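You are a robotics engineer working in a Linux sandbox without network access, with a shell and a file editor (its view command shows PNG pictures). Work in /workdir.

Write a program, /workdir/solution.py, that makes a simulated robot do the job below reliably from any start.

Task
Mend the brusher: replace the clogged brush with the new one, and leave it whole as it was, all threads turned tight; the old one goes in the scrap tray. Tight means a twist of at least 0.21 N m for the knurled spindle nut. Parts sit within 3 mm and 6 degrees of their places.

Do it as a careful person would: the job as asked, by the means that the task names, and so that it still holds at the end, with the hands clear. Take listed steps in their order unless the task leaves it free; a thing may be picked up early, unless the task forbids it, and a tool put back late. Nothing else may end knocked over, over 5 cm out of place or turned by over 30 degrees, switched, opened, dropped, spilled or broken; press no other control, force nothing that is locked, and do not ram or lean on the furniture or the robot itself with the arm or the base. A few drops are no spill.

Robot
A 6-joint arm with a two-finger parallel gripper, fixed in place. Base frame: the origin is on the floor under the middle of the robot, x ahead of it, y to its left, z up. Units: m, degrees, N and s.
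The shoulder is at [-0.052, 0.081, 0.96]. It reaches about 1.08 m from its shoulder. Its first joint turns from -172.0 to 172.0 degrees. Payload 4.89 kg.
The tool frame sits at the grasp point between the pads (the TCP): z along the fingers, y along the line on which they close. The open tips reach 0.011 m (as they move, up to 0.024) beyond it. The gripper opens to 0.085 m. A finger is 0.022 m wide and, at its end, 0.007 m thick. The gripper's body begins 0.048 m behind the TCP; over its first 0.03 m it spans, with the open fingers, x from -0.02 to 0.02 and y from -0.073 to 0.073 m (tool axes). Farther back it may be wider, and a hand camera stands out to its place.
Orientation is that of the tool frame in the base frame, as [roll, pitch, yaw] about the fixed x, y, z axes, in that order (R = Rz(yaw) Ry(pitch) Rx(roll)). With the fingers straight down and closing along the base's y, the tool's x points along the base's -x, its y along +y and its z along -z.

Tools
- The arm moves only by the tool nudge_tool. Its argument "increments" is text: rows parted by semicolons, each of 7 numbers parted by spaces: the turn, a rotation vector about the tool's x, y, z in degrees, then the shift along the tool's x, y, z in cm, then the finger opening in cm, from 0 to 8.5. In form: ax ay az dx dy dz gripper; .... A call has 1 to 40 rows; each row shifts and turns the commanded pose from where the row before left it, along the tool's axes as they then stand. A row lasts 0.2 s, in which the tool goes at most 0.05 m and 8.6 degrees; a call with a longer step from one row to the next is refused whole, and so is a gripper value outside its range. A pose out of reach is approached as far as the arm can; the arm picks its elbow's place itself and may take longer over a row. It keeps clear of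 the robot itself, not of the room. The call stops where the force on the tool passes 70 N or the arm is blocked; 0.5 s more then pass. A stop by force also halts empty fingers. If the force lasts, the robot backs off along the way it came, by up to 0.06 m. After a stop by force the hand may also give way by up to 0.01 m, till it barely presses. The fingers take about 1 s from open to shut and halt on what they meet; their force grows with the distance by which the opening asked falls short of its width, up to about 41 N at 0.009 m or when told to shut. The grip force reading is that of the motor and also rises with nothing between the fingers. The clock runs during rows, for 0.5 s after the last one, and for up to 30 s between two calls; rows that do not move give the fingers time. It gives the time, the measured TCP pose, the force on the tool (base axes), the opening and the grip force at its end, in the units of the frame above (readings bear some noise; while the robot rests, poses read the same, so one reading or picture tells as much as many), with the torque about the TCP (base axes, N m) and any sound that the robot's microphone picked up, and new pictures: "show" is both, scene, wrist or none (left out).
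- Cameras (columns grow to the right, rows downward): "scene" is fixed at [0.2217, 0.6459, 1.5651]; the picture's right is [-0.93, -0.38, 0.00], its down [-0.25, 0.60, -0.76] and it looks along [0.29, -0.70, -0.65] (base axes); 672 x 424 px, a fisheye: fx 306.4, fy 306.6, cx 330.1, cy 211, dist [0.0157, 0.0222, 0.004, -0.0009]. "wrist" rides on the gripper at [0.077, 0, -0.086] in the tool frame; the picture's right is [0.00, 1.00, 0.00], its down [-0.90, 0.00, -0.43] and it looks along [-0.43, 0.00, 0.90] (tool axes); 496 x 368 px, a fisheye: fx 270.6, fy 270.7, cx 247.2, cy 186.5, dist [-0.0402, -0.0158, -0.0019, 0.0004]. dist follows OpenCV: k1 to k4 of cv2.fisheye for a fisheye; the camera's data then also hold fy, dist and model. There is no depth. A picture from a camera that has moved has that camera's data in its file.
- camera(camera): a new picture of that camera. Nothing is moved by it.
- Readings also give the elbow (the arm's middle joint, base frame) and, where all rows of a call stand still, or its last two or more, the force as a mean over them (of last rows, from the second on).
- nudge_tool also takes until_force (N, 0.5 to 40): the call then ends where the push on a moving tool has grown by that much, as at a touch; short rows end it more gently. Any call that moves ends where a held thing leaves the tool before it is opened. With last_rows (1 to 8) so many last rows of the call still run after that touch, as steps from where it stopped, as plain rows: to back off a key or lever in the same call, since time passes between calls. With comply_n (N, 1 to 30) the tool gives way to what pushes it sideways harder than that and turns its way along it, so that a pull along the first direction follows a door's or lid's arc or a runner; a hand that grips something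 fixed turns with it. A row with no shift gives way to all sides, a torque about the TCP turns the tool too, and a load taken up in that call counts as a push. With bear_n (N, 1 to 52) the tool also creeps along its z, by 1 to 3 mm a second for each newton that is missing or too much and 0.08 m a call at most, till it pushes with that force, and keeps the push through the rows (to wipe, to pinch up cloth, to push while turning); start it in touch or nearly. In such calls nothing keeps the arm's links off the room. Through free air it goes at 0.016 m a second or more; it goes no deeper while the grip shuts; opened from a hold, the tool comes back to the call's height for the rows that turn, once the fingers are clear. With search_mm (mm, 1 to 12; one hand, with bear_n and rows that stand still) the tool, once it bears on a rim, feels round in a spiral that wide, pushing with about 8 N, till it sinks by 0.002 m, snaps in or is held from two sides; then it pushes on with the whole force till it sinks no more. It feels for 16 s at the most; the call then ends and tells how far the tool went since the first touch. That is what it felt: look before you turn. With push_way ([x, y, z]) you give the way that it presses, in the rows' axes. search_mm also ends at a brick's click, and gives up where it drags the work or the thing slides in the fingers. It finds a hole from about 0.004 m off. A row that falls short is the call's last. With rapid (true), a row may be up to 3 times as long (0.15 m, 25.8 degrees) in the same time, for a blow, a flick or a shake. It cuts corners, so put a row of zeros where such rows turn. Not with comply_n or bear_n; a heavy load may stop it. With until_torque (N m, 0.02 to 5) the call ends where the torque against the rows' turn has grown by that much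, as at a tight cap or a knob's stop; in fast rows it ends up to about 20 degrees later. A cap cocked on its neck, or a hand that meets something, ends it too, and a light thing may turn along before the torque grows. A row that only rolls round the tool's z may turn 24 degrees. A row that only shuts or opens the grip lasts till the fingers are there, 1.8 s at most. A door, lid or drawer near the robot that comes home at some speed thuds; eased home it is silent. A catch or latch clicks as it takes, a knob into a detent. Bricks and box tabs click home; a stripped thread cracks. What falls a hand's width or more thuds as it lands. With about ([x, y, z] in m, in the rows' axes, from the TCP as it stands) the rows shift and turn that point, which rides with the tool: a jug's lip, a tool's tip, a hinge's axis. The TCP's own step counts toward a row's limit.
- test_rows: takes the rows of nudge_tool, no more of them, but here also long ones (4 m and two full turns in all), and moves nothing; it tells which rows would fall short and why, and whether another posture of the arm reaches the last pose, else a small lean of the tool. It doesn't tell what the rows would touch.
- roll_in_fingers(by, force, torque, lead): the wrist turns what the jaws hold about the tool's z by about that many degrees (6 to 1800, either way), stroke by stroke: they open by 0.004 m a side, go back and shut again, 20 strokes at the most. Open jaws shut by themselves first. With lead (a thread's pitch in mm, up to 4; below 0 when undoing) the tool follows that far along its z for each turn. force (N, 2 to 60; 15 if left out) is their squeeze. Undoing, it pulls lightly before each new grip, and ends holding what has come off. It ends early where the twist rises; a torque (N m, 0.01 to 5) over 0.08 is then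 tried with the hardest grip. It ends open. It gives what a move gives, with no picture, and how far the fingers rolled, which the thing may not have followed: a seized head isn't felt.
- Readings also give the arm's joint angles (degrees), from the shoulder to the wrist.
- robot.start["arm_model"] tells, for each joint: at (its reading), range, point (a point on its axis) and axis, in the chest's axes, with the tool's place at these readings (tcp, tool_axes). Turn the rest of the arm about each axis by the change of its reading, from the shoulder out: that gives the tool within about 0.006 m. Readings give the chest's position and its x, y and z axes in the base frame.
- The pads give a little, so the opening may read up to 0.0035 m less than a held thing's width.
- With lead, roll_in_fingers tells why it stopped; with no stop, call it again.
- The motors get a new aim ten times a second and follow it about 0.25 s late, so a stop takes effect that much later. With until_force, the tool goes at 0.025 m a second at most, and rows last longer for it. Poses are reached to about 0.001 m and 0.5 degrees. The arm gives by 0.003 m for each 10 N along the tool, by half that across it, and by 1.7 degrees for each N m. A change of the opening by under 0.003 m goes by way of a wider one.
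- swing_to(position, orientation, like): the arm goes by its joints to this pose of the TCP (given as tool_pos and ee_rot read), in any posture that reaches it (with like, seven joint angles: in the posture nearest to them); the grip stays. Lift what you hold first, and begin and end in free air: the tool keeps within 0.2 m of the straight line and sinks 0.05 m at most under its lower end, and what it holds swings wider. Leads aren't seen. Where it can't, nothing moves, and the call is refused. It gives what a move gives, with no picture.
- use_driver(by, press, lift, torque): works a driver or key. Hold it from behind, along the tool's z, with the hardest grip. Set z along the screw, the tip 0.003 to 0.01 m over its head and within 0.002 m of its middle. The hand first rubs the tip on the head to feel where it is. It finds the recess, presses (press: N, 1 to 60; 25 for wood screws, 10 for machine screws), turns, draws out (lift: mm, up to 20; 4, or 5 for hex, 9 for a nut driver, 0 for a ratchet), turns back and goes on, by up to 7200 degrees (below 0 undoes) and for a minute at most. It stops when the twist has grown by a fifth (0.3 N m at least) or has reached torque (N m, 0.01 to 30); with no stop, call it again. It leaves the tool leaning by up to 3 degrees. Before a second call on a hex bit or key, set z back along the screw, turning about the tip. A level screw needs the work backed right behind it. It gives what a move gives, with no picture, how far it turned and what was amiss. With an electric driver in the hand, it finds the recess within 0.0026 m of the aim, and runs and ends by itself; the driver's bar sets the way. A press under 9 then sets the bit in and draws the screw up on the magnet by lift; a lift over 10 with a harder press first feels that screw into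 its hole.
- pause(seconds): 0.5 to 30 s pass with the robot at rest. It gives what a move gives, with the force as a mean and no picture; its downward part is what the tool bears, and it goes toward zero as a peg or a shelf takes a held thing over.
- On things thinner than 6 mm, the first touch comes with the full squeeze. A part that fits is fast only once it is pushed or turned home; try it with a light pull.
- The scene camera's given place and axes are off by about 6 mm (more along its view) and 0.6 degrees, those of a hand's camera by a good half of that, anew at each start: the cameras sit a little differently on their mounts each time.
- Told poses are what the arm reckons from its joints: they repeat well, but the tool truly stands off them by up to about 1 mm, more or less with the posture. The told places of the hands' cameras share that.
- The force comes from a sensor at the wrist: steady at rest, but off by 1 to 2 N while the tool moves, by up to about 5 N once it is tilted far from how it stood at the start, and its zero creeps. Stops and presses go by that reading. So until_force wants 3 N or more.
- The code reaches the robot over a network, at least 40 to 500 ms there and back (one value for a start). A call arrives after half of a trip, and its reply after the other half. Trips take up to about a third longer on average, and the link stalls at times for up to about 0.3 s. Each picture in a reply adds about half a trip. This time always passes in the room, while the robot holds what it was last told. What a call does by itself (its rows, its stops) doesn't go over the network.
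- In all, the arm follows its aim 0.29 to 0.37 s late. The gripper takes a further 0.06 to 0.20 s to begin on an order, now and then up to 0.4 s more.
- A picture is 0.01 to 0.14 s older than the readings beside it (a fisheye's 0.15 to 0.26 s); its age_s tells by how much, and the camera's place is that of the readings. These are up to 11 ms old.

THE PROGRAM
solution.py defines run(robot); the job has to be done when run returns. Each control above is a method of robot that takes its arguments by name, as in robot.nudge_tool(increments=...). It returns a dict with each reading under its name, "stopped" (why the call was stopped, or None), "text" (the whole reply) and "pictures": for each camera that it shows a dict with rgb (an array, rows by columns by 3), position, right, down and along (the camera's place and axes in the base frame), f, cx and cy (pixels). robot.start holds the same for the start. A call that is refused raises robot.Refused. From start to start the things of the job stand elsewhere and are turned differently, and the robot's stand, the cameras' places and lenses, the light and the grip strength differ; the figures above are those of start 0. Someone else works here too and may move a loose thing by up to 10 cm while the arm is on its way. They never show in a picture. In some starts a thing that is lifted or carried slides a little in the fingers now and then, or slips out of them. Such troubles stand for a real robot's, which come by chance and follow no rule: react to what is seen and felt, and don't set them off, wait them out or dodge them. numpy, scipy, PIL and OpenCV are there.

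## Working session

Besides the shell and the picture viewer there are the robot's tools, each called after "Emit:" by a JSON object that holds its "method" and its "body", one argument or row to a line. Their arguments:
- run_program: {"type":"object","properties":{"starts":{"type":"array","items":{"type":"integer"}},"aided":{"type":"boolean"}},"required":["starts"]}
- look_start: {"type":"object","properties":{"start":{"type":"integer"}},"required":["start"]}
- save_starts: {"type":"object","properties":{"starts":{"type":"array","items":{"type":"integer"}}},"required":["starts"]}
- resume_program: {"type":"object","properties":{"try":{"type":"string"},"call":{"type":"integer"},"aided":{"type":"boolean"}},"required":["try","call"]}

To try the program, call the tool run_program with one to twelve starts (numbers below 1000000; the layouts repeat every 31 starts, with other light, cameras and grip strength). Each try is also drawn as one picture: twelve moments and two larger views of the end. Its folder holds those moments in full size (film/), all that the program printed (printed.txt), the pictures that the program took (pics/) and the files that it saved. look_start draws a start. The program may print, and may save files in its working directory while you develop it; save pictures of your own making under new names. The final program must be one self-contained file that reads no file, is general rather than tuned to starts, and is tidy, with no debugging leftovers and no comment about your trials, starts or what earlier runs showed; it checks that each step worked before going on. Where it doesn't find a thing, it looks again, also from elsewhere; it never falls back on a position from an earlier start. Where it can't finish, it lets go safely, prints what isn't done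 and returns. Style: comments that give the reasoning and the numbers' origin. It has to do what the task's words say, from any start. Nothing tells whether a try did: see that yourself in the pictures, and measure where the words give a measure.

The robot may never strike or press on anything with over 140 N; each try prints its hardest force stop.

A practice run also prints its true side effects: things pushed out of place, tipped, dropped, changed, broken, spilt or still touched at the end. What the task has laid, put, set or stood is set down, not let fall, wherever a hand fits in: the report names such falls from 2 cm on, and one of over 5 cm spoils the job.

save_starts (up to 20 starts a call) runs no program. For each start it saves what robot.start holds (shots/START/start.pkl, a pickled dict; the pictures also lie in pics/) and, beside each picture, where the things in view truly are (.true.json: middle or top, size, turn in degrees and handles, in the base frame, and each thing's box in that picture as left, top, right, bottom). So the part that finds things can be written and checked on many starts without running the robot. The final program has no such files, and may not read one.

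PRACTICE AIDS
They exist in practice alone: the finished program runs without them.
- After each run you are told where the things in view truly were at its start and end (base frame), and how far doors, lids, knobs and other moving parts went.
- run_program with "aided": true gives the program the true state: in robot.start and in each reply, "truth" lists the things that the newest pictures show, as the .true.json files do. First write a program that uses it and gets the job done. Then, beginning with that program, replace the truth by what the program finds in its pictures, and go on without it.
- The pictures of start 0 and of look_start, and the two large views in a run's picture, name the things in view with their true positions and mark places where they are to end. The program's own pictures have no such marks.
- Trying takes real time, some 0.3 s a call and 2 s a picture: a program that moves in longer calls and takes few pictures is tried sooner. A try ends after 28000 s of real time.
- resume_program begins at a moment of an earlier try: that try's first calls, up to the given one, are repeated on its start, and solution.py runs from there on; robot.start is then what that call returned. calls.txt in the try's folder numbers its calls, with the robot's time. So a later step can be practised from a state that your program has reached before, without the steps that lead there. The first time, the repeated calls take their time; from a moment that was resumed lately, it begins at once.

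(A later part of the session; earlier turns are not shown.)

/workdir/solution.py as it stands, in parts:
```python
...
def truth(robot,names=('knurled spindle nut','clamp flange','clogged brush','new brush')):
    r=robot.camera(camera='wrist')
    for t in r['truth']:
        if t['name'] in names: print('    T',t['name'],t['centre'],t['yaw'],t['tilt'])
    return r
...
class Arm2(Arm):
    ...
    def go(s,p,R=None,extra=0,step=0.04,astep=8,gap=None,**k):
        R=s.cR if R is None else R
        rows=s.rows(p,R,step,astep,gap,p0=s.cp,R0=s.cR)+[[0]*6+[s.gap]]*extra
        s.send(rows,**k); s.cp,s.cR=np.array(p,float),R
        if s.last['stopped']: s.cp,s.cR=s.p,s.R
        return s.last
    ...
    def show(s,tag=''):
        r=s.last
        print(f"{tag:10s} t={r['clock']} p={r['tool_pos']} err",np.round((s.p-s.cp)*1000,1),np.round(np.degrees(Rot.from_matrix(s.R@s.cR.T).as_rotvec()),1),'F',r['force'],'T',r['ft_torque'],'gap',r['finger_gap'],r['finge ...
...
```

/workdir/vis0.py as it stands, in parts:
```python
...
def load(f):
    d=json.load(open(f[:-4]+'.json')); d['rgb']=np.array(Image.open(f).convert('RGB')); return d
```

```bash
cd /workdir && cat > src/main.py <<'E'
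"""Replace the brusher's clogged brush.

The stack on the locked spindle is, from below: brush, clamp flange, knurled nut. The program
  1. finds the brusher, and measures the spindle's place and the wrist camera's mount together,
  2. unscrews the nut, parks it and the flange on the bench and lays the old brush in the tray,
  3. fits the new brush and the flange, screws the nut down and tightens it by the wrist's torque.
Loose things are looked at anew right before each grip, and held things before each fit.

Lengths are in m, angles in degrees, places in the base frame. A part's place is the middle of its top face.
"""
import cv2
import numpy as np
from scipy.optimize import least_squares
from scipy.spatial.transform import Rotation

UP = np.array([0.0, 0.0, 1.0])

# The brusher, as measured on it.
NUT_OVER_BENCH = 0.143      # top of the seated nut, which is flush with the spindle's tip
PITCH = 0.00175             # M12, right-hand
BORE = 0.0065               # radius of the hole through every part
TRAY_SIZE = np.array([0.14, 0.12])
TRAY_HEIGHT = 0.03
TRAY_FLOOR = 0.004

# The hand.
OPEN = 0.085
TIP = 0.024                 # shut or half-shut fingertips reach this far beyond the TCP
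SQUEEZE = 0.013             # the grip is hardest from 0.009 short of the width, and the pads give 0.0035
TRAVEL = 0.06               # TCP over the spindle's tip: a held brush then clears it by 0.02
HOVER = 0.045               # TCP over a part for the last look: it shows large, between the fingers
SWING = 150                 # a stroke runs between these readings of the last joint, whose range is 175


class Mishap(Exception):
    """Something went wrong that a new look and a new try may put right."""


class GaveUp(Exception):
    """The job can't be finished."""


class Part:
    """A ring-shaped part.

    width and rim: diameter where it is gripped, and radius of its top face.
    seat: how far its top lies under the spindle's tip when it is fitted.
    hold: TCP height over its top in a grip; the fingertips then end just above the next surface.
    looks: (colour, radius, depth under the top) of rings that tell it from the other parts.
    """

    def __init__(self, name, width, rim, radius, height, seat, hold, looks):
        self.name, self.width, self.rim, self.radius, self.height = name, width, rim, radius, height
        self.seat, self.hold, self.looks = seat, hold, looks


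NUT = Part("spindle nut", 0.031, 0.0155, 0.016, 0.017, 0.0, 0.010, [("brass", 0.011, 0.0)])
FLANGE = Part("clamp flange", 0.039, 0.0195, 0.020, 0.010, 0.017, 0.015, [("grey", 0.013, 0.0)])
OLD_BRUSH = Part("clogged brush", 0.036, 0.0176, 0.036, 0.024, 0.027, 0.0135, [("dark", 0.029, 0.012)])
NEW_BRUSH = Part("new brush", 0.036, 0.0176, 0.036, 0.024, 0.027, 0.0135,
                 [("orange", 0.012, 0.0), ("pale", 0.029, 0.012)])


# ---------------------------------------------------------------- geometry

def ramp(x, zero, one):
    """A soft threshold: 0 at `zero`, 1 at `one`."""
    return np.clip((x - zero) / (one - zero), 0.0, 1.0)


def way(heading):
    """Level unit vectors with the given headings."""
    angle = np.radians(heading)
    return np.stack([np.cos(angle), np.sin(angle), np.zeros_like(angle)], -1)


def at_height(place, z):
    return np.array([place[0], place[1], z])


def apart(a, b):
    """Level distance."""
    return np.linalg.norm((a - b)[..., :2], axis=-1)


def corners(xs, ys, zs):
    return np.array([[x, y, z] for x in xs for y in ys for z in zs])


def level_grid(middle, half, step):
    ticks = np.arange(-round(half / step), round(half / step) + 1) * step
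    x, y = np.meshgrid(ticks, ticks)
    return middle + np.stack([x, y, np.zeros_like(x)], -1)


def tool_axes(heading, tilt=0.0):
    """Fingers down, the wrist camera looking along `heading`, the fingertips tilted that way by `tilt`."""
    down = Rotation.from_euler("xyz", [180, 0, 180 + heading], degrees=True)
    return (down * Rotation.from_euler("y", -tilt, degrees=True)).as_matrix()


# ---------------------------------------------------------------- pictures

class View:
    """One fisheye picture: its geometry, and maps of how well each pixel fits each colour."""

    def __init__(self, picture):
        u, _, vt = np.linalg.svd(np.array([picture[k] for k in ("right", "down", "along")], float))
        self.place = self.told_place = np.array(picture["position"], float)
        self.axes = self.told_axes = u @ vt
        self.focal = np.array([picture["f"], picture["fy"]], float)
        self.centre = np.array([picture["cx"], picture["cy"]], float)
        self.lens = np.array([1.0, *picture["dist"]])[::-1]
        # Bench, walls and paper are the bright, plain pixels: making them white removes cast and exposure.
        rgb = picture["rgb"].astype(np.float32)
        pixels = rgb[::3, ::3].reshape(-1, 3)
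        light = pixels.mean(1)
        plain = (light >= np.percentile(light, 60)) & (np.ptp(pixels, axis=1) < 0.3 * light)
        self.rgb = rgb / np.median(pixels[plain] if plain.any() else pixels, axis=0).clip(1)
        self.colours = self._classify(cv2.GaussianBlur(self.rgb, (0, 0), 0.8))
        self.clear = np.ones(rgb.shape[:2], np.float32)

    @staticmethod
    def _classify(rgb):
        """The thresholds lie between these measured shares of r, g, b: brass .43 .37 .20, hub .53 .35 .12,
        tray .50 .25 .25, housing .30 .36 .34, bench .33 .33 .33; clogged bristles have a fifth of its light."""
        light = rgb.mean(2)
        r, g, b = np.moveaxis(rgb / (3 * light[..., None] + 0.03), 2, 0)
        yellowish = ramp(r - b, 0.07, 0.13) * ramp(g - b, 0.04, 0.09) * ramp(light, 0.2, 0.35)
        tint = np.maximum(abs(r - g), abs(g - b))
        return {
            "brass": yellowish * ramp(r - g, 0.14, 0.10),
            "orange": yellowish * ramp(r - g, 0.06, 0.10),
            "red": ramp(r - g, 0.08, 0.14) * ramp(g - b, 0.08, 0.04) * ramp(light, 0.1, 0.2),
            "green": ramp(g - r, 0.015, 0.04) * ramp(b - g, 0.04, 0.015) * ramp(light, 0.1, 0.2) * ramp(light, 0.95, 0.75),
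            "dark": ramp(light, 0.42, 0.28) * ramp(g - r, 0.06, 0.03),
            "grey": ramp(tint, 0.055, 0.03) * ramp(light, 0.3, 0.45),
            "pale": ramp(tint, 0.10, 0.07) * ramp(light, 0.35, 0.5),
        }

    def remount(self, mount):
        """Correct the told camera by a shift and a rotation vector (rad), both in its own axes."""
        self.place = self.told_place + mount[:3] @ self.told_axes
        self.axes = Rotation.from_rotvec(mount[3:]).as_matrix() @ self.told_axes

    def hide(self, points):
        """Leave out of account whatever lies behind the hull of these points."""
        cv2.fillConvexPoly(self.clear, cv2.convexHull(self.project(points).astype(np.int32)), 0.0)

    def project(self, points):
        q = (points - self.place) @ self.axes.T
        off_axis = np.hypot(q[..., 0], q[..., 1]) + 1e-12
        angle = np.minimum(np.arctan2(off_axis, q[..., 2]), 1.5)    # the lens model folds back beyond 90 degrees
        bent = angle * np.polyval(self.lens, angle ** 2)
        return q[..., :2] * (bent / off_axis)[..., None] * self.focal + self.centre

    def ray(self, pixel):
        v = (np.asarray(pixel, float) - self.centre) / self.focal
        bent = angle = np.hypot(*v) + 1e-12
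        for _ in range(8):
            angle = bent / np.polyval(self.lens, angle ** 2)
        return np.array([*(v / bent * np.sin(angle)), np.cos(angle)]) @ self.axes

    def sample(self, image, points, smoothing=cv2.INTER_LINEAR):
        """The image's values at a 2-D array of points; 0 outside the picture."""
        uv = self.project(points).astype(np.float32)
        return cv2.remap(image, uv[..., 0], uv[..., 1], smoothing)

    def share(self, colour, rings):
        """For each ring of points, the share of its visible ones that have the colour. At least 40 % must show."""
        seen = self.sample(self.clear, rings)
        hits = (self.sample(self.colours[colour], rings) * seen).sum(-1)
        return hits / np.maximum(seen.sum(-1), 0.4 * seen.shape[-1])


def peaks(score, least, spacing, most):
    """Rows and columns of the highest local maxima."""
    score = score.astype(np.float32)
    rows, cols = np.nonzero((score >= cv2.dilate(score, np.ones((spacing, spacing), np.uint8))) & (score > least))
    order = np.argsort(-score[rows, cols])[:most]
    return list(zip(rows[order], cols[order]))


def find_brusher(view):
    """The nut's top, roughly, or None.

    Each brass spot is tried at all distances against the rings that the brusher shows on its near side:
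    nut, black bristles, housing, foot plate, bench. The leaflet's drawings lack the black bristles.
    """
    rings = (("brass", 0.011, 0.005, 180), ("dark", 0.030, 0.039, 100), ("green", 0.045, 0.085, 100),
             ("green", 0.055, 0.135, 100), ("grey", 0.082, NUT_OVER_BENCH, 100))
    best, found = 0.25, None    # the brusher scores 0.3 to 0.9, anything else under 0.1
    for row, col in peaks(cv2.GaussianBlur(view.colours["brass"] * view.clear, (0, 0), 4), 0.15, 7, 80):
        tops = view.place + np.geomspace(0.15, 1.5, 70)[:, None] * view.ray((col, row)) + 0.005 * UP
        facing = np.degrees(np.arctan2(view.place[1] - tops[:, 1], view.place[0] - tops[:, 0]))
        score = np.ones(len(tops))
        for colour, radius, depth, spread in rings:
            arc = way(facing[:, None] + np.linspace(-spread, spread, 15))
            score *= view.share(colour, tops[:, None] + radius * arc - depth * UP)
        score = np.convolve(score, np.ones(3) / 3, "same")
        if score.max() > best:
            best, found = score.max(), score ** 3 @ tops / (score ** 3).sum()
    return found


def colour_fit(view, part, top):
    """How well the colours round `top` fit the part, 0 to 1."""
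    ring = way(np.arange(0.0, 360.0, 15.0))
    return min(view.share(colour, (top + radius * ring - depth * UP)[None])[0] for colour, radius, depth in part.looks)


def find_part(view, part, middle, within):
    """The part's top, if it shows in the level plane through `middle` and near it; else None.

    Redrawn on that plane, bore and rim are two concentric circles of known size. They are matched by the
    direction of the edges alone, which holds in glare and shade and for the grey flange on the grey bench.
    """
    step = 0.001
    grid = level_grid(middle, within + 0.025, step)
    flat = cv2.GaussianBlur(view.sample(view.rgb, grid), (0, 0), 0.7)
    gx, gy = (cv2.Sobel(flat, cv2.CV_32F, *order, scale=0.125) for order in ((1, 0), (0, 1)))
    weight = (view.sample(view.clear, grid) > 0.99) / ((gx * gx + gy * gy).sum(2) + 0.03 ** 2)    # 0.03: the grain
    cos_edge, sin_edge = (gx * gx - gy * gy).sum(2) * weight, (2 * gx * gy).sum(2) * weight
    x, y, _ = np.moveaxis(level_grid(np.zeros(3), 0.023, step), 2, 0)
    doubled = 2 * np.arctan2(y, x)
    match = (apart(grid, middle) <= within).astype(float)
    for radius in (BORE, part.rim):
        band = np.exp(-0.5 * ((np.hypot(x, y) - radius) / 0.0006) ** 2)
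        band /= band.sum()
        match *= np.sqrt(np.maximum(cv2.filter2D(cos_edge, -1, band * np.cos(doubled))
                                    + cv2.filter2D(sin_edge, -1, band * np.sin(doubled)), 0))
    scored = [(match[peak] * colour_fit(view, part, grid[peak]), peak) for peak in peaks(match, 0.3, 9, 12)]
    if not scored or max(scored)[0] < 0.42:    # the parts score 0.6 to 0.95, anything else under 0.4
        return None
    return centre_on_edges(view, part, grid[max(scored)[1]])


def centre_on_edges(view, part, top):
    """Refine a part's top to some 0.3 mm: fit the two circles to the steepest edges along 72 spokes."""
    spokes = way(np.arange(0.0, 360.0, 5.0))
    offsets = np.linspace(-0.002, 0.002, 41)
    radii = np.array([BORE, part.rim])
    for _ in range(3):
        terms, shifts = [], []
        for is_rim, radius in enumerate(radii):
            points = top + (radius + offsets)[None, :, None] * spokes[:, None]
            profile = cv2.GaussianBlur(view.sample(view.rgb, points, cv2.INTER_CUBIC), (0, 0), 2.5, sigmaY=0.8)
            slope = np.gradient(profile, axis=1)
            # Out of the dark bore the picture always gets lighter; beyond the rim may lie anything.
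            edge = (np.linalg.norm(slope, axis=2) if is_rim else slope[..., 0]).argmax(1)
            good = (edge > 2) & (edge < len(offsets) - 3) & (view.sample(view.clear, points).min(1) > 0.99)
            terms += [[*spoke[:2], 1 - is_rim, is_rim] for spoke in spokes[good]]
            shifts += list(offsets[edge[good]] * 1000)
        if len(terms) < 30:
            return None
        fit = least_squares(lambda mm: np.r_[np.array(terms) @ mm - shifts, 0.1 * mm], np.zeros(4),
                            loss="cauchy", f_scale=0.25).x / 1000
        top, radii = top + [fit[0], fit[1], 0.0], radii + fit[2:]
    return top


class Tray:
    def __init__(self, middle, heading):
        self.middle, self.sides = middle, way(np.array([heading, heading + 90.0]))

    def beyond_rim(self, places):
        """How far the places lie outside the rim; negative inside."""
        return (abs((places - self.middle) @ self.sides.T) - TRAY_SIZE / 2).max(-1)


def find_tray(view, middle, within):
    """The tray, as a red rectangle with no red round it, or None. Seen at half its height, the near wall's
    foot and the far wall's rim stand out alike, so the middle is true. Hidden parts count neither way."""
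    step = 0.004
    grid = level_grid(middle + TRAY_HEIGHT / 2 * UP, within + 0.11, step)
    red = (2 * view.sample(view.colours["red"], grid) - 1) * view.sample(view.clear, grid)
    best, found = 0.45, None    # 1 if it shows whole, 0.5 if half of it does
    for heading in np.arange(0.0, 180.0, 6.0):
        beyond = Tray(np.zeros(3), heading).beyond_rim(level_grid(np.zeros(3), 0.12, step))
        inside, around = beyond < 0, (beyond > 0.002) & (beyond < 0.02)
        match = cv2.filter2D(red, -1, 0.6 * inside / inside.sum() - 0.4 * around / around.sum(),
                             borderType=cv2.BORDER_CONSTANT) * (apart(grid, middle) <= within)
        if match.max() > best:
            best = match.max()
            found = Tray(at_height(grid[np.unravel_index(match.argmax(), match.shape)], middle[2]), heading)
    return found


def bare_bench(view, middle, half):
    """A grid on the bench, and how far each of its points is from anything that isn't bare bench."""
    step = 0.004
    grid = level_grid(middle, half, step)
    bare = view.sample(view.colours["grey"] * view.clear, grid) > 0.5
    bare = cv2.medianBlur(np.pad(bare, 2).astype(np.uint8), 3)    # stains are no obstacles
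    return grid, cv2.distanceTransform(bare, cv2.DIST_L2, 5)[2:-2, 2:-2] * step


# ---------------------------------------------------------------- the arm

class Arm:
    """Moves in base coordinates on top of the relative rows of nudge_tool."""

    def __init__(self, robot):
        self.robot, self.reading = robot, robot.start
        self.opening = OPEN
        self.aim, self.aim_axes = self.place, self.axes    # the commanded pose, from which the rows count
        self.mount = np.zeros(6)                           # the wrist camera's measured mounting error
        model = robot.start["arm_model"]
        base, shoulder, _, elbow, wrist1, wrist2, wrist3 = np.array(model["point"])
        lateral, wrist2_axis = np.array(model["axis"])[[1, 5]]
        self.base = base + robot.start["chest position"]
        self.sideways = (wrist2 - base) @ lateral
        self.length = sum(np.linalg.norm(np.cross(link, lateral)) for link in (elbow - shoulder, wrist1 - elbow))
        self.wrist_length = abs((wrist3 - wrist2) @ wrist2_axis)
        self.hand_length = np.linalg.norm(np.cross(model["tcp"] - wrist2, wrist2_axis))

    @property
    def place(self):
        return np.array(self.reading["tool_pos"])

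    @property
    def axes(self):
        return Rotation.from_euler("xyz", self.reading["ee_rot"], degrees=True).as_matrix()

    @property
    def heading(self):
        """The commanded heading, counted on through full turns as the last joint does."""
        by_joints = self.reading["joint angles"][0] - self.reading["joint angles"][-1]
        heading = np.degrees(np.arctan2(-self.aim_axes[0, 1], self.aim_axes[1, 1]))
        return by_joints + (heading - by_joints + 180) % 360 - 180

    @property
    def tilt(self):
        return np.degrees(np.arcsin(self.aim_axes[:, 2] @ way(self.heading)))

    def outward(self, place):
        """The first joint's angle for a place: at this heading the last joint is in the middle of its range."""
        x, y, _ = place - self.base
        return np.degrees(np.arctan2(y, x) - np.arcsin(min(self.sideways / np.hypot(x, y), 1.0)))

    def reaches(self, place, heading=0.0, tilt=0.0):
        """Whether the elbow stays bent there, with 0.012 of the arm's length in hand."""
        along = tool_axes(heading, tilt)[:, 2]
        wrist = place - self.hand_length * along
        lateral = way(self.outward(wrist) + 90)
        back = np.cross(along, lateral)
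        wrist = wrist - self.sideways * lateral - self.wrist_length * back / np.linalg.norm(back)
        return np.linalg.norm(wrist - self.base) < self.length - 0.012

    def within_reach(self, place):
        """The place, drawn in toward the robot until the upright hand gets there."""
        for _ in range(100):
            if self.reaches(place):
                break
            place = place - 0.01 * way(self.outward(place))
        return place

    def _send(self, rows, **options):
        text = "; ".join(" ".join(f"{v:.4f}" for v in (*turn, *(100 * shift), 100 * self.opening))
                         for turn, shift in rows)
        self.reading = self.robot.nudge_tool(increments=text, **options)
        return self.reading["stopped"]

    def _follow(self, poses, **options):
        """Run through the poses, a row each. Returns why it was stopped, or None."""
        for first in range(0, len(poses), 40):
            rows = []
            for place, axes in poses[first:first + 40]:
                rows.append((Rotation.from_matrix(self.aim_axes.T @ axes).as_rotvec(degrees=True).round(4),
                             self.aim_axes.T @ (place - self.aim)))
                self.aim, self.aim_axes = place, axes
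            stopped = self._send(rows, **options)
            if stopped:
                self.aim, self.aim_axes = self.place, self.axes
                return stopped
        return None

    def move(self, place, heading=None, tilt=None, speed=0.15):
        """A straight move through free air, eased in and out, that ends at rest."""
        start = np.array([*self.aim, self.heading, self.tilt])
        end = np.array([*place, start[3] if heading is None else heading, start[4] if tilt is None else tilt])
        change = end - start
        # Easing makes the fastest row 1.5 times the mean: that stays under the limits of 0.05 and 8.6 degrees.
        count = int(max(np.linalg.norm(change[:3]) / (0.2 * speed), np.hypot(*change[3:]) / 5.2)) + 1
        shares = np.minimum(np.arange(1, count + 3) / count, 1.0)
        steps = [start + share * share * (3 - 2 * share) * change for share in shares]
        stopped = self._follow([(step[:3], tool_axes(*step[3:])) for step in steps])
        if stopped:
            raise Mishap(stopped)
        # What is left between aim and reading is put down to the aim, so that the next move makes up for it.
        miss = self.place - self.aim
        trust = 1.0 if np.linalg.norm(miss) > 0.002 else 0.6
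        twist = Rotation.from_matrix(self.axes @ self.aim_axes.T).as_rotvec()
        self.aim, self.aim_axes = self.aim + trust * miss, Rotation.from_rotvec(trust * twist).as_matrix() @ self.aim_axes

    def feel(self, z, force=4.0, step=0.002):
        """Go straight down or up to the height z, but stop at a touch. Returns whether there was one.
        The stop comes 0.3 s late, so 0.002 a row adds no more than some 7 N."""
        start, axes = self.aim, self.aim_axes
        heights = np.linspace(start[2], z, int(abs(z - start[2]) / step) + 2)[1:]
        stopped = self._follow([(at_height(start, height), axes) for height in heights], until_force=force)
        if stopped and "on the row's line" in stopped:
            self.aim, self.aim_axes = at_height(start, self.place[2]), axes
        elif stopped:
            raise Mishap(stopped)
        return bool(stopped)

    def roll(self, angle, advance=0.0, step=24.0, **options):
        """Turn about the fingers' axis, clockwise from above, and go along it. Returns why it stopped, or None."""
        count = int(np.ceil(abs(angle) / step))
        return self._follow([(self.aim + share * advance * self.aim_axes[:, 2],
                              self.aim_axes @ Rotation.from_euler("z", share * angle, degrees=True).as_matrix())
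                             for share in np.minimum(np.arange(1, count + 2) / count, 1.0)], **options)

    def turn_to(self, heading):
        """Roll the upright hand to a heading, quicker than a move would."""
        if abs(self.heading - heading) > 0.1:
            stopped = self.roll(self.heading - heading)
            if stopped:
                raise Mishap(stopped)

    def fingers(self, opening):
        self.opening = opening
        self._follow([(self.aim, self.aim_axes)])

    def holds(self, part):
        return self.opening < part.width and abs(self.reading["finger_gap"] - part.width) < 0.004

    def wait(self, seconds):
        self.reading = self.robot.pause(seconds=seconds)

    def look(self, picture=None):
        """A view through the wrist camera, with the hand masked. The boxes trace its outline in the pictures."""
        view = View(picture or self.robot.camera(camera="wrist")["pictures"]["wrist"])
        view.remount(self.mount)
        inner = self.reading["finger_gap"] / 2 - 0.002
        tip = TIP + 0.001 - 0.012 * ramp(inner, 0.022, 0.04)
        boxes = [corners((-0.035, 0.035), (-0.04, 0.04), (-0.085, -0.072))]
        for side in (-1, 1):
            boxes.append(corners((-0.012, 0.012), (side * inner, side * (inner + 0.013)), (tip - 0.045, tip)))
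            boxes.append(np.vstack([corners((-0.02, 0.02), (side * inner, side * (inner + 0.028)), (tip - 0.052,)),
                                    corners((-0.02, 0.02), (side * 0.015, side * 0.075), (-0.08,))]))
        for box in boxes:
            view.hide(self.place + box @ self.axes.T)
        return view


# ---------------------------------------------------------------- the job

class Job:
    def __init__(self, robot):
        self.robot, self.arm = robot, Arm(robot)
        self.spindle = None                     # the middle of its tip
        self.stack = [OLD_BRUSH, FLANGE, NUT]   # what is on the spindle
        self.seen = {}                          # where each loose part lay last
        self.tray = None
        self.held = None
        self.in_hand = None                     # the held part's top in the tool frame
        self.held_tilt = 0.0                    # the hand's tilt at which the held part is level

    @property
    def bench(self):
        return self.spindle[2] - NUT_OVER_BENCH

    @property
    def outward(self):
        return self.arm.outward(self.spindle)

    def seat(self, part):
        return self.spindle - part.seat * UP

    def near_spindle(self, ahead, left):
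        """A place on the bench, as the robot sees it from the spindle."""
        return at_height(self.spindle + ahead * way(self.outward) + left * way(self.outward + 90), self.bench)

    # ---- finding the spindle

    def spot_brusher(self):
        """Yield rough places of the nut: first from the start's pictures, then from a look round."""
        arm, pictures = self.arm, self.robot.start["pictures"]
        home = arm.place
        yield find_brusher(arm.look(pictures["wrist"]))
        yield find_brusher(View(pictures["scene"]))
        # Drawn in to 0.45 from the robot's axis, the hand can turn and tilt clear of the room.
        lookout = home - max(apart(home, arm.base) - 0.45, 0) * way(arm.outward(home))
        for turn in (0, 45, 90, -45, -90):
            arm.move(lookout)
            arm.move(lookout, arm.outward(lookout) + turn, 15)
            yield find_brusher(arm.look())
            yield find_brusher(View(self.robot.camera(camera="scene")["pictures"]["scene"]))

    def solve_spindle(self, sightings, height=None):
        """Fit the spindle's place and the camera's mount to all sightings (view, pixel, its error in px).
        Returns the worst miss in units of those errors."""
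        spread = np.array([0.003] * 3 + [np.radians(0.35)] * 3)    # the mount's stated error

        def misses(x):
            out = [x[3:] / spread, [0.0 if height is None else (x[2] - height) / 0.0003]]
            for view, pixel, error in sightings:
                view.remount(x[3:])
                out.append((view.project(x[:3]) - pixel) / error)
            return np.concatenate(out)

        fit = least_squares(misses, np.r_[self.spindle, self.arm.mount], x_scale=0.001)
        self.spindle, self.arm.mount = fit.x[:3], fit.x[3:]
        return abs(fit.fun).max()

    def measure_spindle(self, rough, height):
        """Close in on the nut and measure it. Returns whether all that was seen and felt agrees."""
        arm, self.spindle, sightings = self.arm, rough, []
        heading = self.outward
        # Two views from the start's height, which is known to be free, give the distance.
        for side in (-0.08, 0.08):
            arm.move(arm.within_reach(at_height(self.near_spindle(-0.11, side), height)), heading, 0, speed=0.15)
            view = arm.look()
            top = find_brusher(view)
            if top is None:
                return False
            sightings.append((view, view.project(top), 3.0))
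            self.spindle = top
        if self.solve_spindle(sightings) > 3:
            return False
        # A mounting error turns with the hand and the spindle doesn't: three headings tell them apart.
        for over, turn in ((0.11, 0), (HOVER, 0), (HOVER, -120), (HOVER, 120)):
            arm.move(arm.within_reach(self.spindle + over * UP))
            arm.turn_to(heading + turn)
            arm.wait(0.5)
            view = arm.look()
            top = find_part(view, NUT, self.spindle, 0.03)
            if top is None:
                return False
            sightings.append((view, view.project(top), 0.8))
            self.solve_spindle(sightings)
        # Only a touch tells the nut's height from the camera's.
        arm.turn_to(heading)
        arm.fingers(0.0)
        arm.move(self.spindle + (TIP + 0.015) * UP, heading, 0)
        touched = arm.feel(self.spindle[2] + TIP - 0.015)
        worst = self.solve_spindle(sightings, arm.place[2] - TIP) if touched else np.inf
        arm.move(self.spindle + TRAVEL * UP)
        arm.fingers(OPEN)
        return worst < 4

    def find_spindle(self):
        height = self.arm.place[2]
        for rough in self.spot_brusher():
            if rough is not None:
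                if self.measure_spindle(rough, height):
                    return
                self.arm.mount = np.zeros(6)
                self.arm.move(at_height(self.arm.within_reach(at_height(self.arm.place, height)), height))
        raise GaveUp("the brusher was not found")

    # ---- finding loose things

    def rise(self):
        """Straight up to the travelling height."""
        arm, z = self.arm, self.spindle[2] + TRAVEL
        if arm.aim[2] < z - 0.002:
            arm.move(at_height(arm.aim, z), speed=0.1)

    def go_over(self, place, heading, tilt=0.0):
        self.rise()
        self.arm.move(at_height(place, self.spindle[2] + TRAVEL), heading, tilt)
        self.check_held()

    def look_down(self, place):
        """A view from the travelling height with `place` in its middle, and the held part masked."""
        arm = self.arm
        lookout = arm.within_reach(at_height(place, self.spindle[2] + TRAVEL))
        self.go_over(lookout, arm.outward(lookout), self.held_tilt if self.held else 0.0)
        view = arm.look()
        if self.held:
            top, rim = self.held_top(), (self.held.radius + 0.004) * way(np.arange(0.0, 360.0, 20.0))
            view.hide(np.vstack([top + rim / 2, top + rim - self.held.height / 2 * UP, top + rim - self.held.height * UP]))
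        return view

    def lookouts(self, last):
        """Where a thing was last, then a tour of the bench on both sides of the brusher."""
        tour = [self.near_spindle(ahead, left) for ahead, left in
                ((-0.05, 0.0), (0.0, -0.2), (-0.15, -0.2), (-0.18, 0.0), (-0.15, 0.2), (0.0, 0.2), (0.0, 0.35), (0.0, -0.33))]
        return tour if last is None else [last] + sorted(tour, key=lambda place: apart(place, last))

    def floor_under(self, place):
        in_tray = self.tray is not None and self.tray.beyond_rim(place) < 0
        return self.bench + TRAY_FLOOR * in_tray

    def spot_loose(self, view, part, middle, within):
        top = find_part(view, part, at_height(middle, self.floor_under(middle) + part.height), within)
        if top is not None and self.floor_under(top) != self.floor_under(middle):
            top = find_part(view, part, at_height(top, self.floor_under(top) + part.height), 0.01)
        # What shows farther back than this is a drawing on the leaflet.
        return None if top is None or (top - self.spindle) @ way(self.outward) > 0.17 else top

    def find_loose(self, part):
        for place in self.lookouts(self.seen.get(part)):
            top = self.spot_loose(self.look_down(place), part, place, 0.3)
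            if top is not None:
                self.seen[part] = top
                return top
        raise GaveUp(f"the {part.name} was not found")

    def find_tray(self):
        for place in self.lookouts(self.tray and self.tray.middle):
            tray = find_tray(self.look_down(place), at_height(place, self.bench), 0.35)
            if tray is not None:
                self.tray = tray
                return tray
        raise GaveUp("the scrap tray was not found")

    def free_spot(self, part):
        """Bare bench near the brusher, on the robot's side, with room for the part and the open fingers."""
        for ahead, left in ((-0.11, 0.0), (-0.11, -0.15), (-0.11, 0.15)):
            middle = self.near_spindle(ahead, left)
            grid, room = bare_bench(self.look_down(middle), middle, 0.25)
            for other, place in self.seen.items():    # flange and pale bristles pass for bench
                if other is not part:
                    room = np.minimum(room, apart(grid, place) - other.radius)
            distance = apart(grid, self.spindle)
            usable = (room > part.radius + 0.03) & (distance > 0.12) & ((grid - self.spindle) @ way(self.outward) < 0)
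            if usable.any():
                merit = np.where(usable, np.minimum(room, part.radius + 0.05) - 0.3 * distance, -np.inf)
                return grid[np.unravel_index(merit.argmax(), merit.shape)]
        raise GaveUp(f"no free place for the {part.name}")

    # ---- handling

    def clearance(self, place, heading, tilt, part):
        """The least distance from the hand's outline to the brusher, the tray's rim and the other parts."""
        finger = part.width / 2 + 0.016
        outline = np.vstack([corners((-0.011, 0.011), (-finger, finger), (TIP, 0.0)),                  # fingers
                             corners((-0.02, 0.0, 0.02), (-0.055, 0.055), (-0.02,)),                   # knuckles
                             corners((-0.02, 0.0, 0.02), (-0.073, 0.073), (-0.048,)),                  # linkage
                             corners((-0.058, 0.1), (-0.025, 0.0, 0.025), (-0.08,))])                  # housing, camera
        points = place + outline @ tool_axes(heading, tilt).T
        posts = [(self.spindle, radius, self.spindle[2] - depth)                                       # stack, body, plate
                 for radius, depth in ((0.037, 0.0), (0.058, 0.06), (0.075, NUT_OVER_BENCH - 0.01))]
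        posts += [(top, other.radius, top[2]) for other, top in self.seen.items() if other is not part]
        gaps = [np.maximum(apart(points, middle) - radius, points[:, 2] - top) for middle, radius, top in posts]
        if self.tray is not None:
            gaps.append(np.maximum(abs(self.tray.beyond_rim(points)), points[:, 2] - self.bench - TRAY_HEIGHT))
        return np.min(gaps)

    def posture(self, top, part, tilts=(0, 4, 8, 12, 16)):
        """Heading and tilt for handling a part at `top`: in reach, clear, and as upright and outward as may be."""
        place, outward = top + part.hold * UP, self.arm.outward(top)
        options = [(max(0.02 - self.clearance(place, outward + turn, tilt, part), 0) + 0.0015 * tilt + 0.00005 * abs(turn),
                    outward + turn, tilt)
                   for tilt in tilts for turn in range(-135, 136, 15)
                   if self.arm.reaches(at_height(top, self.spindle[2] + TRAVEL), outward + turn, tilt)]
        if not options or self.clearance(place, *min(options)[1:], part) < 0:
            raise GaveUp(f"the hand can't get at the {part.name}'s place")
        return min(options)[1:]

    def held_top(self):
        return self.arm.place + self.arm.axes @ self.in_hand

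    def check_held(self):
        if self.held and not self.arm.holds(self.held):
            raise Mishap(f"the {self.held.name} slipped out")

    def grasp(self, part, top, heading, tilt=0.0):
        """From just above the part: go down round it and shut the fingers."""
        arm = self.arm
        place = top + (part.hold + 0.011 * np.sin(np.radians(tilt))) * UP - part.hold * np.tan(np.radians(tilt)) * way(heading)
        arm.fingers(part.width + 0.016)
        arm.move(at_height(place, top[2] + TIP + 0.008), heading, tilt)
        if arm.feel(place[2], 5.0, 0.003) and arm.place[2] > place[2] + 0.002:
            raise Mishap(f"the fingers met something on the way down to the {part.name}")
        arm.fingers(part.width - SQUEEZE)
        if not arm.holds(part):
            raise Mishap(f"the fingers missed the {part.name}")
        self.held, self.held_tilt = part, tilt
        self.in_hand = arm.axes.T @ (top - arm.place) * [1, 0, 1]    # the shutting fingers centre it along y

    def release(self):
        self.arm.fingers(self.held.width + 0.016)
        self.held = None
        self.rise()
        self.arm.fingers(OPEN)

    def pick_up(self, part):
        """Take a loose part, looking again from over it and from close by, as it may just have been moved."""
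        arm = self.arm
        top = self.find_loose(part)
        heading, tilt = self.posture(top, part)
        self.go_over(top, heading, tilt)
        for z in (self.spindle[2] + TRAVEL, top[2] + HOVER):
            if z < arm.aim[2] - 0.01:
                arm.fingers(part.width + 0.025)
                arm.move(at_height(top, z), heading, tilt, speed=0.1)
            top = self.spot_loose(arm.look(), part, top, 0.012)
            if top is None:
                raise Mishap(f"the {part.name} is no longer where it was")
        self.seen[part] = top
        self.grasp(part, top, heading, tilt)
        self.rise()
        self.check_held()

    def set_down(self, spot):
        """Lower the held part onto the surface at `spot` until it bears, and let go."""
        arm, part = self.arm, self.held
        top = spot + part.height * UP
        heading, tilt = self.posture(top, part, [self.held_tilt])
        place = top - tool_axes(heading, tilt) @ self.in_hand
        self.go_over(place, heading, tilt)
        arm.move(at_height(place, spot[2] + TIP + TRAY_HEIGHT + 0.015), heading, tilt, speed=0.1)
        self.check_held()
        if not arm.feel(place[2] - 0.008) or arm.place[2] > place[2] + 0.012:
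            raise Mishap(f"the {part.name} didn't come down where it should")
        self.check_held()
        self.seen[part] = top
        self.release()

    def park(self):
        self.set_down(self.free_spot(self.held))

    # ---- taking apart

    def pulls_free(self):
        """Pull the held nut up by 0.003: on the thread it stays, and the arm gives instead."""
        arm = self.arm
        start, before = arm.aim, arm.place[2]
        arm._follow([(start + min(k, 2) * 0.0015 * UP, arm.aim_axes) for k in range(1, 5)])
        free = arm.place[2] - before > 0.0015
        if not free:
            arm._follow([(start, arm.aim_axes)] * 2)
        return free

    def stroke(self, angle, **options):
        """Turn the nut, following its pitch. Returns whether the stroke was cut short."""
        stopped = self.arm.roll(angle, angle / 360 * PITCH, **options)
        if stopped and "torque" not in stopped:
            raise Mishap(stopped)
        return bool(stopped)

    def fresh_grip(self, heading):
        """Let go of the threaded nut, wind the wrist back and grip again, square and on the spindle's axis."""
        arm = self.arm
        arm.fingers(NUT.width + 0.012)
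        arm.turn_to(heading)
        arm.move(at_height(self.spindle, arm.aim[2]), heading, 0)
        arm.fingers(NUT.width - SQUEEZE)
        if not arm.holds(NUT):
            raise Mishap("the fingers missed the nut")

    def unscrew(self):
        for _ in range(12):    # the thread is 6 turns long, which makes 8 strokes
            self.stroke(-2 * SWING)
            if self.pulls_free():
                return
            self.fresh_grip(self.outward - SWING)
        raise GaveUp("the nut doesn't come off")

    def take_off(self, part):
        arm = self.arm
        heading = self.outward - SWING * (part is NUT)
        self.go_over(self.spindle, self.outward)
        if colour_fit(arm.look(), part, self.seat(part)) < 0.5:
            raise Mishap(f"the {part.name} doesn't show on the spindle")
        arm.turn_to(heading)
        self.grasp(part, self.seat(part), heading)
        if part is NUT:
            self.unscrew()
        if arm.feel(self.spindle[2] + part.hold + part.height + 0.01, 20.0, 0.004):
            raise Mishap(f"the {part.name} sticks on the spindle")
        self.stack.remove(part)
        self.rise()
        self.check_held()

    def remove(self, part):
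        """Nut and flange go on the bench."""
        if part in self.stack:
            self.take_off(part)
        if self.held:
            self.park()
        self.find_loose(part)

    def scrap(self, part):
        """The old brush goes in the tray."""
        if part in self.stack:
            self.take_off(part)
        elif not self.held and self.floor_under(self.find_loose(part)) == self.bench:
            self.pick_up(part)
        if self.held:
            self.find_tray()
            self.set_down(self.find_tray().middle + TRAY_FLOOR * UP)
        if self.find_tray().beyond_rim(self.find_loose(part)) > 0.005 - part.radius:
            raise Mishap(f"the {part.name} is not in the tray")

    # ---- putting together

    def bring_over_spindle(self, part, heading):
        """Hold the part level and true over the spindle, and return the TCP's place for it to sit on the tip."""
        arm = self.arm
        if not self.held:
            self.pick_up(part)
        self.go_over(self.spindle, self.outward, self.held_tilt)
        arm.move(arm.aim, heading, self.held_tilt)
        expected = self.held_top()
        top = find_part(arm.look(), part, expected, 0.015)
        if self.held_tilt or top is None or apart(top, expected) > 0.0015:
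            self.park()
            raise Mishap(f"the {part.name} needs a fresh grip")
        self.in_hand = arm.axes.T @ (top - arm.place)
        place = self.spindle + part.height * UP - tool_axes(heading) @ self.in_hand
        for over in (0.012, 0.008):
            arm.move(place + over * UP, heading, 0)
        self.check_held()
        return place

    def fit(self, part):
        """Slide brush or flange down the spindle to its seat."""
        arm = self.arm
        place = self.bring_over_spindle(part, self.outward)
        seated = place[2] - part.height - part.seat
        arm.feel(seated - 0.005, 5.0)
        self.check_held()
        if abs(arm.place[2] - seated) > 0.0025:
            raise Mishap(f"the {part.name} stops {1000 * (arm.place[2] - seated):.0f} mm over its seat")
        self.stack.append(part)
        del self.seen[part]
        self.release()
        if colour_fit(arm.look(), part, self.seat(part)) < 0.5:
            raise Mishap(f"the {part.name} doesn't show on the spindle")

    def screw_on(self, part):
        arm = self.arm
        heading = self.outward + SWING
        place = self.bring_over_spindle(NUT, heading)
        seated = place[2] - NUT.height
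        arm.feel(place[2] - 0.01)
        self.check_held()
        self.stroke(2 * SWING)
        if self.pulls_free():
            raise Mishap("the nut doesn't take the thread")
        self.stack.append(NUT)
        del self.seen[NUT]
        for _ in range(12):
            self.fresh_grip(heading)
            if self.stroke(2 * SWING, step=24.0 if arm.place[2] > seated + 0.003 else 8.0, until_torque=0.12):
                break
        self.tighten()
        self.release()

    def tighten(self):
        arm = self.arm
        self.fresh_grip(self.outward + SWING)
        twists = []
        while len(twists) < 40 and sum(twist >= 0.35 for twist in twists) < 3:
            self.stroke(4.0)
            twists.append(arm.reading["ft_torque"][2])
        print(twists)

    # ---- the whole

    def recover(self, part):
        arm = self.arm
        arm.wait(1.0)
        if self.held and not arm.holds(self.held):
            self.seen[self.held] = at_height(arm.place, self.bench + self.held.height)
            self.held = None
        if not self.held:
            arm.fingers(part.width + 0.016)
        self.rise()
        if not self.held:
            arm.fingers(OPEN)

    def keep_trying(self, step, part):
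        for _ in range(8):
            try:
                return step(part)
            except Mishap as mishap:
                print(f"Trying again: {mishap}.")
                self.recover(part)
        raise GaveUp(f"too many mishaps with the {part.name}")

    def do(self):
        self.find_spindle()
        self.find_loose(NEW_BRUSH)
        self.find_tray()
        for step, part in ((self.remove, NUT), (self.remove, FLANGE), (self.scrap, OLD_BRUSH),
                           (self.fit, NEW_BRUSH), (self.fit, FLANGE), (self.screw_on, NUT)):
            self.keep_trying(step, part)
        self.look_down(self.near_spindle(-0.1, 0.0))


def run(robot):
    job = Job(robot)
    try:
        job.do()
        print("Done.")
    except (GaveUp, Mishap, robot.Refused) as trouble:
        print(f"Not done: {trouble}.")
E
cat > src/shim.py <<'E'


# ======================= practice shim (not part of the final program)
import traceback as _tb, pickle as _pk
_LOG = []
_NAMES = {'knurled spindle nut': 'nut', 'clamp flange': 'fl', 'clogged brush': 'old', 'new brush': 'new', 'scrap tray': 'tray'}
class _Robot:
    def __init__(s, r): s.r = r; s.start = r.start; s.Refused = r.Refused; s.n = 0; s.t = 0; s.last = r.start; s.truth = {}
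    def __getattr__(s, name):
        f = getattr(s.r, name)
        def g(**k):
            s.n += 1
            out = f(**k)
            if 'tool_pos' in out: s.last = out
            r = s.last
            if name == 'camera':
                ch = []
                for t in out.get('truth', []):
                    if t['name'] in _NAMES:
                        v = (t.get('centre') or t.get('top'), t.get('yaw'), t.get('tilt'))
                        if s.truth.get(t['name']) != v: ch.append(f"{_NAMES[t['name']]} {v[0]} y{v[1]} t{v[2]}")
                        s.truth[t['name']] = v
                print(f"  #{s.n} pic", '; '.join(ch))
            else:
                o = {a: b for a, b in k.items() if a != 'increments'}
                snd = [l for l in out['text'].split('\n') if 'sound' in l or 'heard' in l or 'micro' in l]
                print(f"  #{s.n} t={r['clock']} n={k.get('increments', '').count(';') + 1} {o or ''} p={r['tool_pos']} e={r['ee_rot']} F={r['force']} T={r['ft_torque']} g={r['finger_gap']}/{r['finger_force']} j6={r['joint angles'][-1]}", (out['stopped'] or '')[:110], snd or '')
            return out
        return g
def _short(x):
    if isinstance(x, Part): return x.name
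    if isinstance(x, Tray): return f'tray{np.round(x.middle, 4)}'
    if isinstance(x, np.ndarray): return str(np.round(x, 4))
    if isinstance(x, (float, np.floating)): return f'{x:.4f}'
    if isinstance(x, tuple): return '(' + ','.join(map(_short, x)) + ')'
    if isinstance(x, (View, list, Job)): return ''
    return str(x)
def _trace(owner, name, pre=False):
    f = getattr(owner, name) if not isinstance(owner, dict) else owner[name]
    def g(*a, **k):
        if pre: print('>>', name, *map(_short, a))
        out = f(*a, **k)
        if not pre: print('<<', name, *map(_short, a), '->', _short(out))
        if name == 'solve_spindle': print('   spindle', np.round(a[0].spindle, 4), 'mount', np.round(a[0].arm.mount[:3] * 1000, 1), np.round(np.degrees(a[0].arm.mount[3:]), 2))
        return out
    if isinstance(owner, dict): owner[name] = g
    else: setattr(owner, name, g)
for _n in ('find_brusher', 'find_part', 'find_tray'): _trace(globals(), _n)
for _n in ('solve_spindle', 'posture', 'free_spot', 'pulls_free'): _trace(Job, _n)
for _n in ('remove', 'scrap', 'fit', 'screw_on', 'tighten', 'pick_up', 'set_down', 'recover', 'grasp', 'take_off', 'bring_over_spindle'):
    if hasattr(Job, _n): _trace(Job, _n, True)
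_run = run
def run(robot):
    try: _run(_Robot(robot))
    except Exception: print('CRASH', _tb.format_exc())
E
cat > build.sh <<'E'
#!/bin/sh
cd /workdir; cat src/main.py src/shim.py "$@" > solution.py; python3 -c "import ast;ast.parse(open('solution.py').read())"
E
chmod +x build.sh; ./build.sh; python3 - <<'E'
import sys,pickle,numpy as np
sys.path.insert(0,'/workdir/src')
from main import *
class R: start=pickle.load(open('/workdir/shots/0/start.pkl','rb'))
a=Arm(R); print(a.base,a.sideways,a.length,a.wrist_length,a.hand_length,a.heading,a.tilt,a.outward(a.place))
for z in (0.78,0.943,1.17):
  for t in (0,8,16):
    print(z,t,max(r for r in np.arange(0.5,1.1,0.002) if a.reaches(np.array([0.06+r,0,z]),-8,t)))
E
```

```text
[5.98e-02 1.00e-04 9.60e-01] 0.13399165000000002 0.8169576283072517 0.09994878 0.24203197545881291 0.0 1.2246461773995442e-17 53.965452236981825
0.78 0 0.9120000000000004
0.78 8 0.9440000000000004
0.78 16 0.9760000000000004
0.943 0 0.8820000000000003
0.943 8 0.9180000000000004
0.943 16 0.9540000000000004
1.17 0 0.7760000000000002
1.17 8 0.8200000000000003
1.17 16 0.8620000000000003
```

Emit:
{"method": "run_program", "body": {
  "starts": [0,1],
  "aided": true
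}}

```text
start 0: the program ran to its end; ended at 700 s after 368 calls; force stops 0; side effects: none; picture: runs/013_start0/film.png
truly, at the start (base frame, m): new brush middle [0.773, 0.413, 0.752], turned -49.0 degrees; clamp flange middle [0.67, 0.458, 0.861], turned -45.0 degrees; knurled spindle nut middle [0.67, 0.458, 0.874], turned -45.0 degrees; clogged brush middle [0.67, 0.458, 0.844], turned -45.0 degrees; scrap tray top [0.565, 0.684, 0.744], turned -6.0 degrees; blue plug middle [0.246, 0.671, 0.747], turned -45.0 degrees
truly, at the end (base frame, m): new brush middle [0.67, 0.458, 0.844], turned -179.0 degrees; clamp flange middle [0.557, 0.529, 0.745], turned -66.0 degrees; knurled spindle nut middle [0.581, 0.368, 0.748], turned 36.0 degrees; clogged brush middle [0.566, 0.684, 0.756], turned -28.0 degrees; scrap tray top [0.565, 0.684, 0.744], turned -6.0 degrees; scrap tray middle [0.565, 0.684, 0.755], turned -6.0 degrees; leaflet middle [0.827, 0.745, 0.873], turned -39.0 degrees; yellow plug middle [0.302, 0.727, 0.747], turned -45.0 degrees; blue plug middle [0.246, 0.671, 0.747], turned -45.0 degrees; red plug middle [0.302, 0.784, 0.747], turned -45.0 degrees; green plug middle [0.246, 0.727, 0.747], turned -45.0 degrees
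=[0.5577, 0.5306, 0.9437] e=[-179.8, 0.3, -173.8] F=[-0.9, 0.3, -0.7] T=[-0.05, -0.15, -0.03] g=0.0381/40.5 j6=30.1  
  #355 t=673.6 n=7  p=[0.6719, 0.4588, 0.9431] e=[179.8, -0.3, -153.4] F=[-1.0, 0.2, -0.5] T=[-0.04, -0.15, -0.01] g=0.0381/40.6 j6=0.1  
  #356 t=675.0 n=3  p=[0.6718, 0.4588, 0.9431] e=[179.9, 0.2, -153.4] F=[-1.4, 0.6, -0.5] T=[-0.1, -0.22, -0.02] g=0.0381/41.1 j6=0.2  
  #357 pic fl [0.671, 0.458, 0.922] y-46.0 t0; tray [0.565, 0.684, 0.744] y-6.0 tNone; tray [0.565, 0.684, 0.755] y-6.0 t0
<< find_part  clamp flange [0.6719 0.4589 0.9277] 0.0150 -> None
  #358 t=677.4 n=6  p=[0.5724, 0.4096, 0.9439] e=[-179.8, -0.1, -152.9] F=[0.0, 0.9, -0.6] T=[-0.12, -0.02, -0.04] g=0.0381/41.2 j6=-0.1  
  #359 pic fl [0.572, 0.409, 0.923] y-45.0 t0; tray [0.565, 0.684, 0.744] y-6.0 tNone; tray [0.565, 0.684, 0.755] y-6.0 t0
<< free_spot  clamp flange -> [0.557  0.5296 0.7404]
>> set_down  [0.557  0.5296 0.7404]
<< posture  [0.557  0.5296 0.7504] clamp flange  -> (6.1740,0)
  #360 t=680.0 n=7  p=[0.5574, 0.5296, 0.9436] e=[180.0, -0.2, -173.9] F=[-0.3, -0.1, -0.8] T=[0.01, -0.05, -0.03] g=0.0381/40.8 j6=30.0  
  #361 t=682.6 n=9  p=[0.5575, 0.5296, 0.8096] e=[-180.0, 0.2, -173.9] F=[-0.4, 0.7, -0.6] T=[-0.11, -0.06, 0.0] g=0.0381/40.7 j6=30.1  
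  #362 t=688.1 n=26 {'until_force': 4.0} p=[0.5575, 0.5301, 0.7659] e=[-180.0, 0.2, -173.9] F=[-0.1, 0.6, 0.6] T=[-0.1, -0.08, 0.01] g=0.0381/40.6 j6=30.1 stopped in row 24: the force on the tool changed by as much as was asked; the commanded pose now lies on the r 
  #363 t=689.5 n=1  p=[0.5575, 0.5301, 0.7659] e=[-180.0, 0.2, -173.9] F=[-0.3, 0.3, 0.4] T=[-0.04, -0.07, 0.0] g=0.0551/0.1 j6=30.1  
  #364 t=692.6 n=11  p=[0.558, 0.5299, 0.9432] e=[-180.0, 0.2, -173.9] F=[-0.9, 0.9, -0.6] T=[-0.11, -0.14, -0.02] g=0.0551/0.1 j6=30.1  
  #365 t=694.2 n=1  p=[0.558, 0.5299, 0.9432] e=[-180.0, 0.2, -173.9] F=[-1.1, 1.0, -0.6] T=[-0.12, -0.16, -0.02] g=0.0853/0.0 j6=30.1  
Trying again: the clamp flange needs a fresh grip.
>> recover  clamp flange
  #366 t=695.9 n=1 {'seconds': 1.0} p=[0.558, 0.5299, 0.9432] e=[-180.0, 0.2, -173.9] F=[-0.9, 1.0, -0.7] T=[-0.14, -0.15, -0.02] g=0.0853/0.1 j6=30.1  
  #367 t=697.6 n=1  p=[0.558, 0.5299, 0.9432] e=[-180.0, 0.2, -173.9] F=[-1.1, 1.6, -0.7] T=[-0.22, -0.18, -0.02] g=0.0551/0.0 j6=30.1  
  #368 t=699.4 n=1  p=[0.558, 0.5299, 0.9432] e=[-180.0, 0.2, -173.9] F=[-0.9, 1.5, -0.7] T=[-0.21, -0.14, -0.01] g=0.0853/0.0 j6=30.1  
Not done: too many mishaps with the clamp flange.

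start 1: the program ran to its end; ended at 650 s after 370 calls; force stops 0; side effects: none; picture: runs/013_start1/film.png
truly, at the start (base frame, m): new brush middle [0.846, 0.306, 0.752], turned 73.0 degrees; clamp flange middle [0.776, 0.423, 0.861], turned -45.0 degrees; knurled spindle nut middle [0.776, 0.423, 0.874], turned -45.0 degrees; clogged brush middle [0.776, 0.423, 0.844], turned -45.0 degrees; scrap tray top [0.689, 0.578, 0.744], turned -65.0 degrees
truly, at the end (base frame, m): new brush middle [0.777, 0.423, 0.844], turned 112.0 degrees; clamp flange middle [0.63, 0.408, 0.745], turned -48.0 degrees; knurled spindle nut middle [0.684, 0.335, 0.748], turned 29.0 degrees; clogged brush middle [0.69, 0.577, 0.756], turned -34.0 degrees; scrap tray top [0.689, 0.578, 0.744], turned -65.0 degrees; scrap tray middle [0.689, 0.578, 0.755], turned -65.0 degrees; blue plug middle [0.352, 0.635, 0.747], turned -45.0 degrees; yellow plug middle [0.409, 0.692, 0.747], turned -45.0 degrees; leaflet middle [0.965, 0.661, 0.873], turned -28.0 degrees; green plug middle [0.352, 0.692, 0.747], turned -45.0 degrees
356 t=623.8 n=11  p=[0.6287, 0.407, 0.9433] e=[179.9, -0.1, -155.2] F=[-0.3, -0.9, -0.5] T=[0.11, -0.03, -0.04] g=0.0381/42.1 j6=-0.3  
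  #357 t=626.0 n=7  p=[0.7743, 0.4227, 0.9436] e=[-179.7, 0.0, -158.7] F=[0.3, -0.5, -0.2] T=[0.05, 0.03, -0.01] g=0.0381/41.5 j6=0.1  
  #358 t=627.4 n=3  p=[0.7743, 0.4227, 0.9434] e=[-179.7, 0.0, -158.7] F=[0.5, -0.9, -0.3] T=[0.1, 0.06, -0.01] g=0.0381/41.6 j6=0.1  
  #359 pic fl [0.776, 0.423, 0.923] y-51.0 t0; tray [0.689, 0.578, 0.744] y-65.0 tNone; tray [0.689, 0.578, 0.755] y-65.0 t0
<< find_part  clamp flange [0.7741 0.4225 0.9279] 0.0150 -> None
  #360 t=629.6 n=6  p=[0.6724, 0.3832, 0.9421] e=[179.6, 0.2, -158.7] F=[0.1, -1.5, -1.3] T=[0.2, 0.01, 0.0] g=0.0381/41.7 j6=-0.1  
  #361 pic fl [0.674, 0.384, 0.922] y-51.0 t0; tray [0.689, 0.578, 0.744] y-65.0 tNone; tray [0.689, 0.578, 0.755] y-65.0 t0
<< free_spot  clamp flange -> [0.6283 0.4067 0.7398]
>> set_down  [0.6283 0.4067 0.7398]
<< posture  [0.6283 0.4067 0.7498] clamp flange  -> (24.5449,0)
  #362 t=631.4 n=4  p=[0.6286, 0.4065, 0.943] e=[-179.8, -0.1, -155.6] F=[-0.4, -0.7, -0.1] T=[0.1, -0.06, -0.01] g=0.0381/41.8 j6=0.2  
  #363 t=634.0 n=9  p=[0.6285, 0.4069, 0.8085] e=[179.6, 0.1, -155.6] F=[-0.4, -0.8, -0.4] T=[0.11, -0.06, 0.0] g=0.0381/41.9 j6=0.0  
  #364 t=639.6 n=26 {'until_force': 4.0} p=[0.6287, 0.4069, 0.7653] e=[179.6, 0.1, -155.6] F=[-0.6, -0.8, 0.2] T=[0.11, -0.1, 0.0] g=0.0381/41.8 j6=0.0 stopped in row 25: the force on the tool changed by as much as was asked; the commanded pose now lies on the r 
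  #365 t=641.0 n=1  p=[0.6287, 0.4069, 0.7653] e=[179.6, 0.1, -155.6] F=[-0.4, -0.5, -0.4] T=[0.06, -0.06, -0.01] g=0.0553/0.1 j6=0.0  
  #366 t=644.0 n=11  p=[0.6278, 0.4069, 0.9428] e=[180.0, 0.3, -155.6] F=[-0.4, -0.4, -0.2] T=[0.06, -0.06, -0.03] g=0.0553/0.1 j6=0.1  
  #367 t=645.6 n=1  p=[0.6278, 0.4069, 0.9428] e=[180.0, 0.3, -155.6] F=[-0.7, -0.6, -0.4] T=[0.08, -0.11, -0.03] g=0.0851/0.1 j6=0.2  
Trying again: the clamp flange needs a fresh grip.
>> recover  clamp flange
  #368 t=647.2 n=1 {'seconds': 1.0} p=[0.6278, 0.4069, 0.9428] e=[180.0, 0.3, -155.6] F=[0.0, -1.1, -0.4] T=[0.14, -0.01, -0.02] g=0.0851/0.0 j6=0.2  
  #369 t=648.8 n=1  p=[0.6278, 0.4069, 0.9428] e=[180.0, 0.3, -155.6] F=[0.2, -0.8, -0.2] T=[0.11, 0.02, -0.02] g=0.0553/0.1 j6=0.2  
  #370 t=650.4 n=1  p=[0.6278, 0.4069, 0.9428] e=[180.0, 0.3, -155.6] F=[-0.1, -1.0, -0.3] T=[0.14, -0.02, -0.03] g=0.0851/0.1 j6=0.2  
Not done: too many mishaps with the clamp flange.
```

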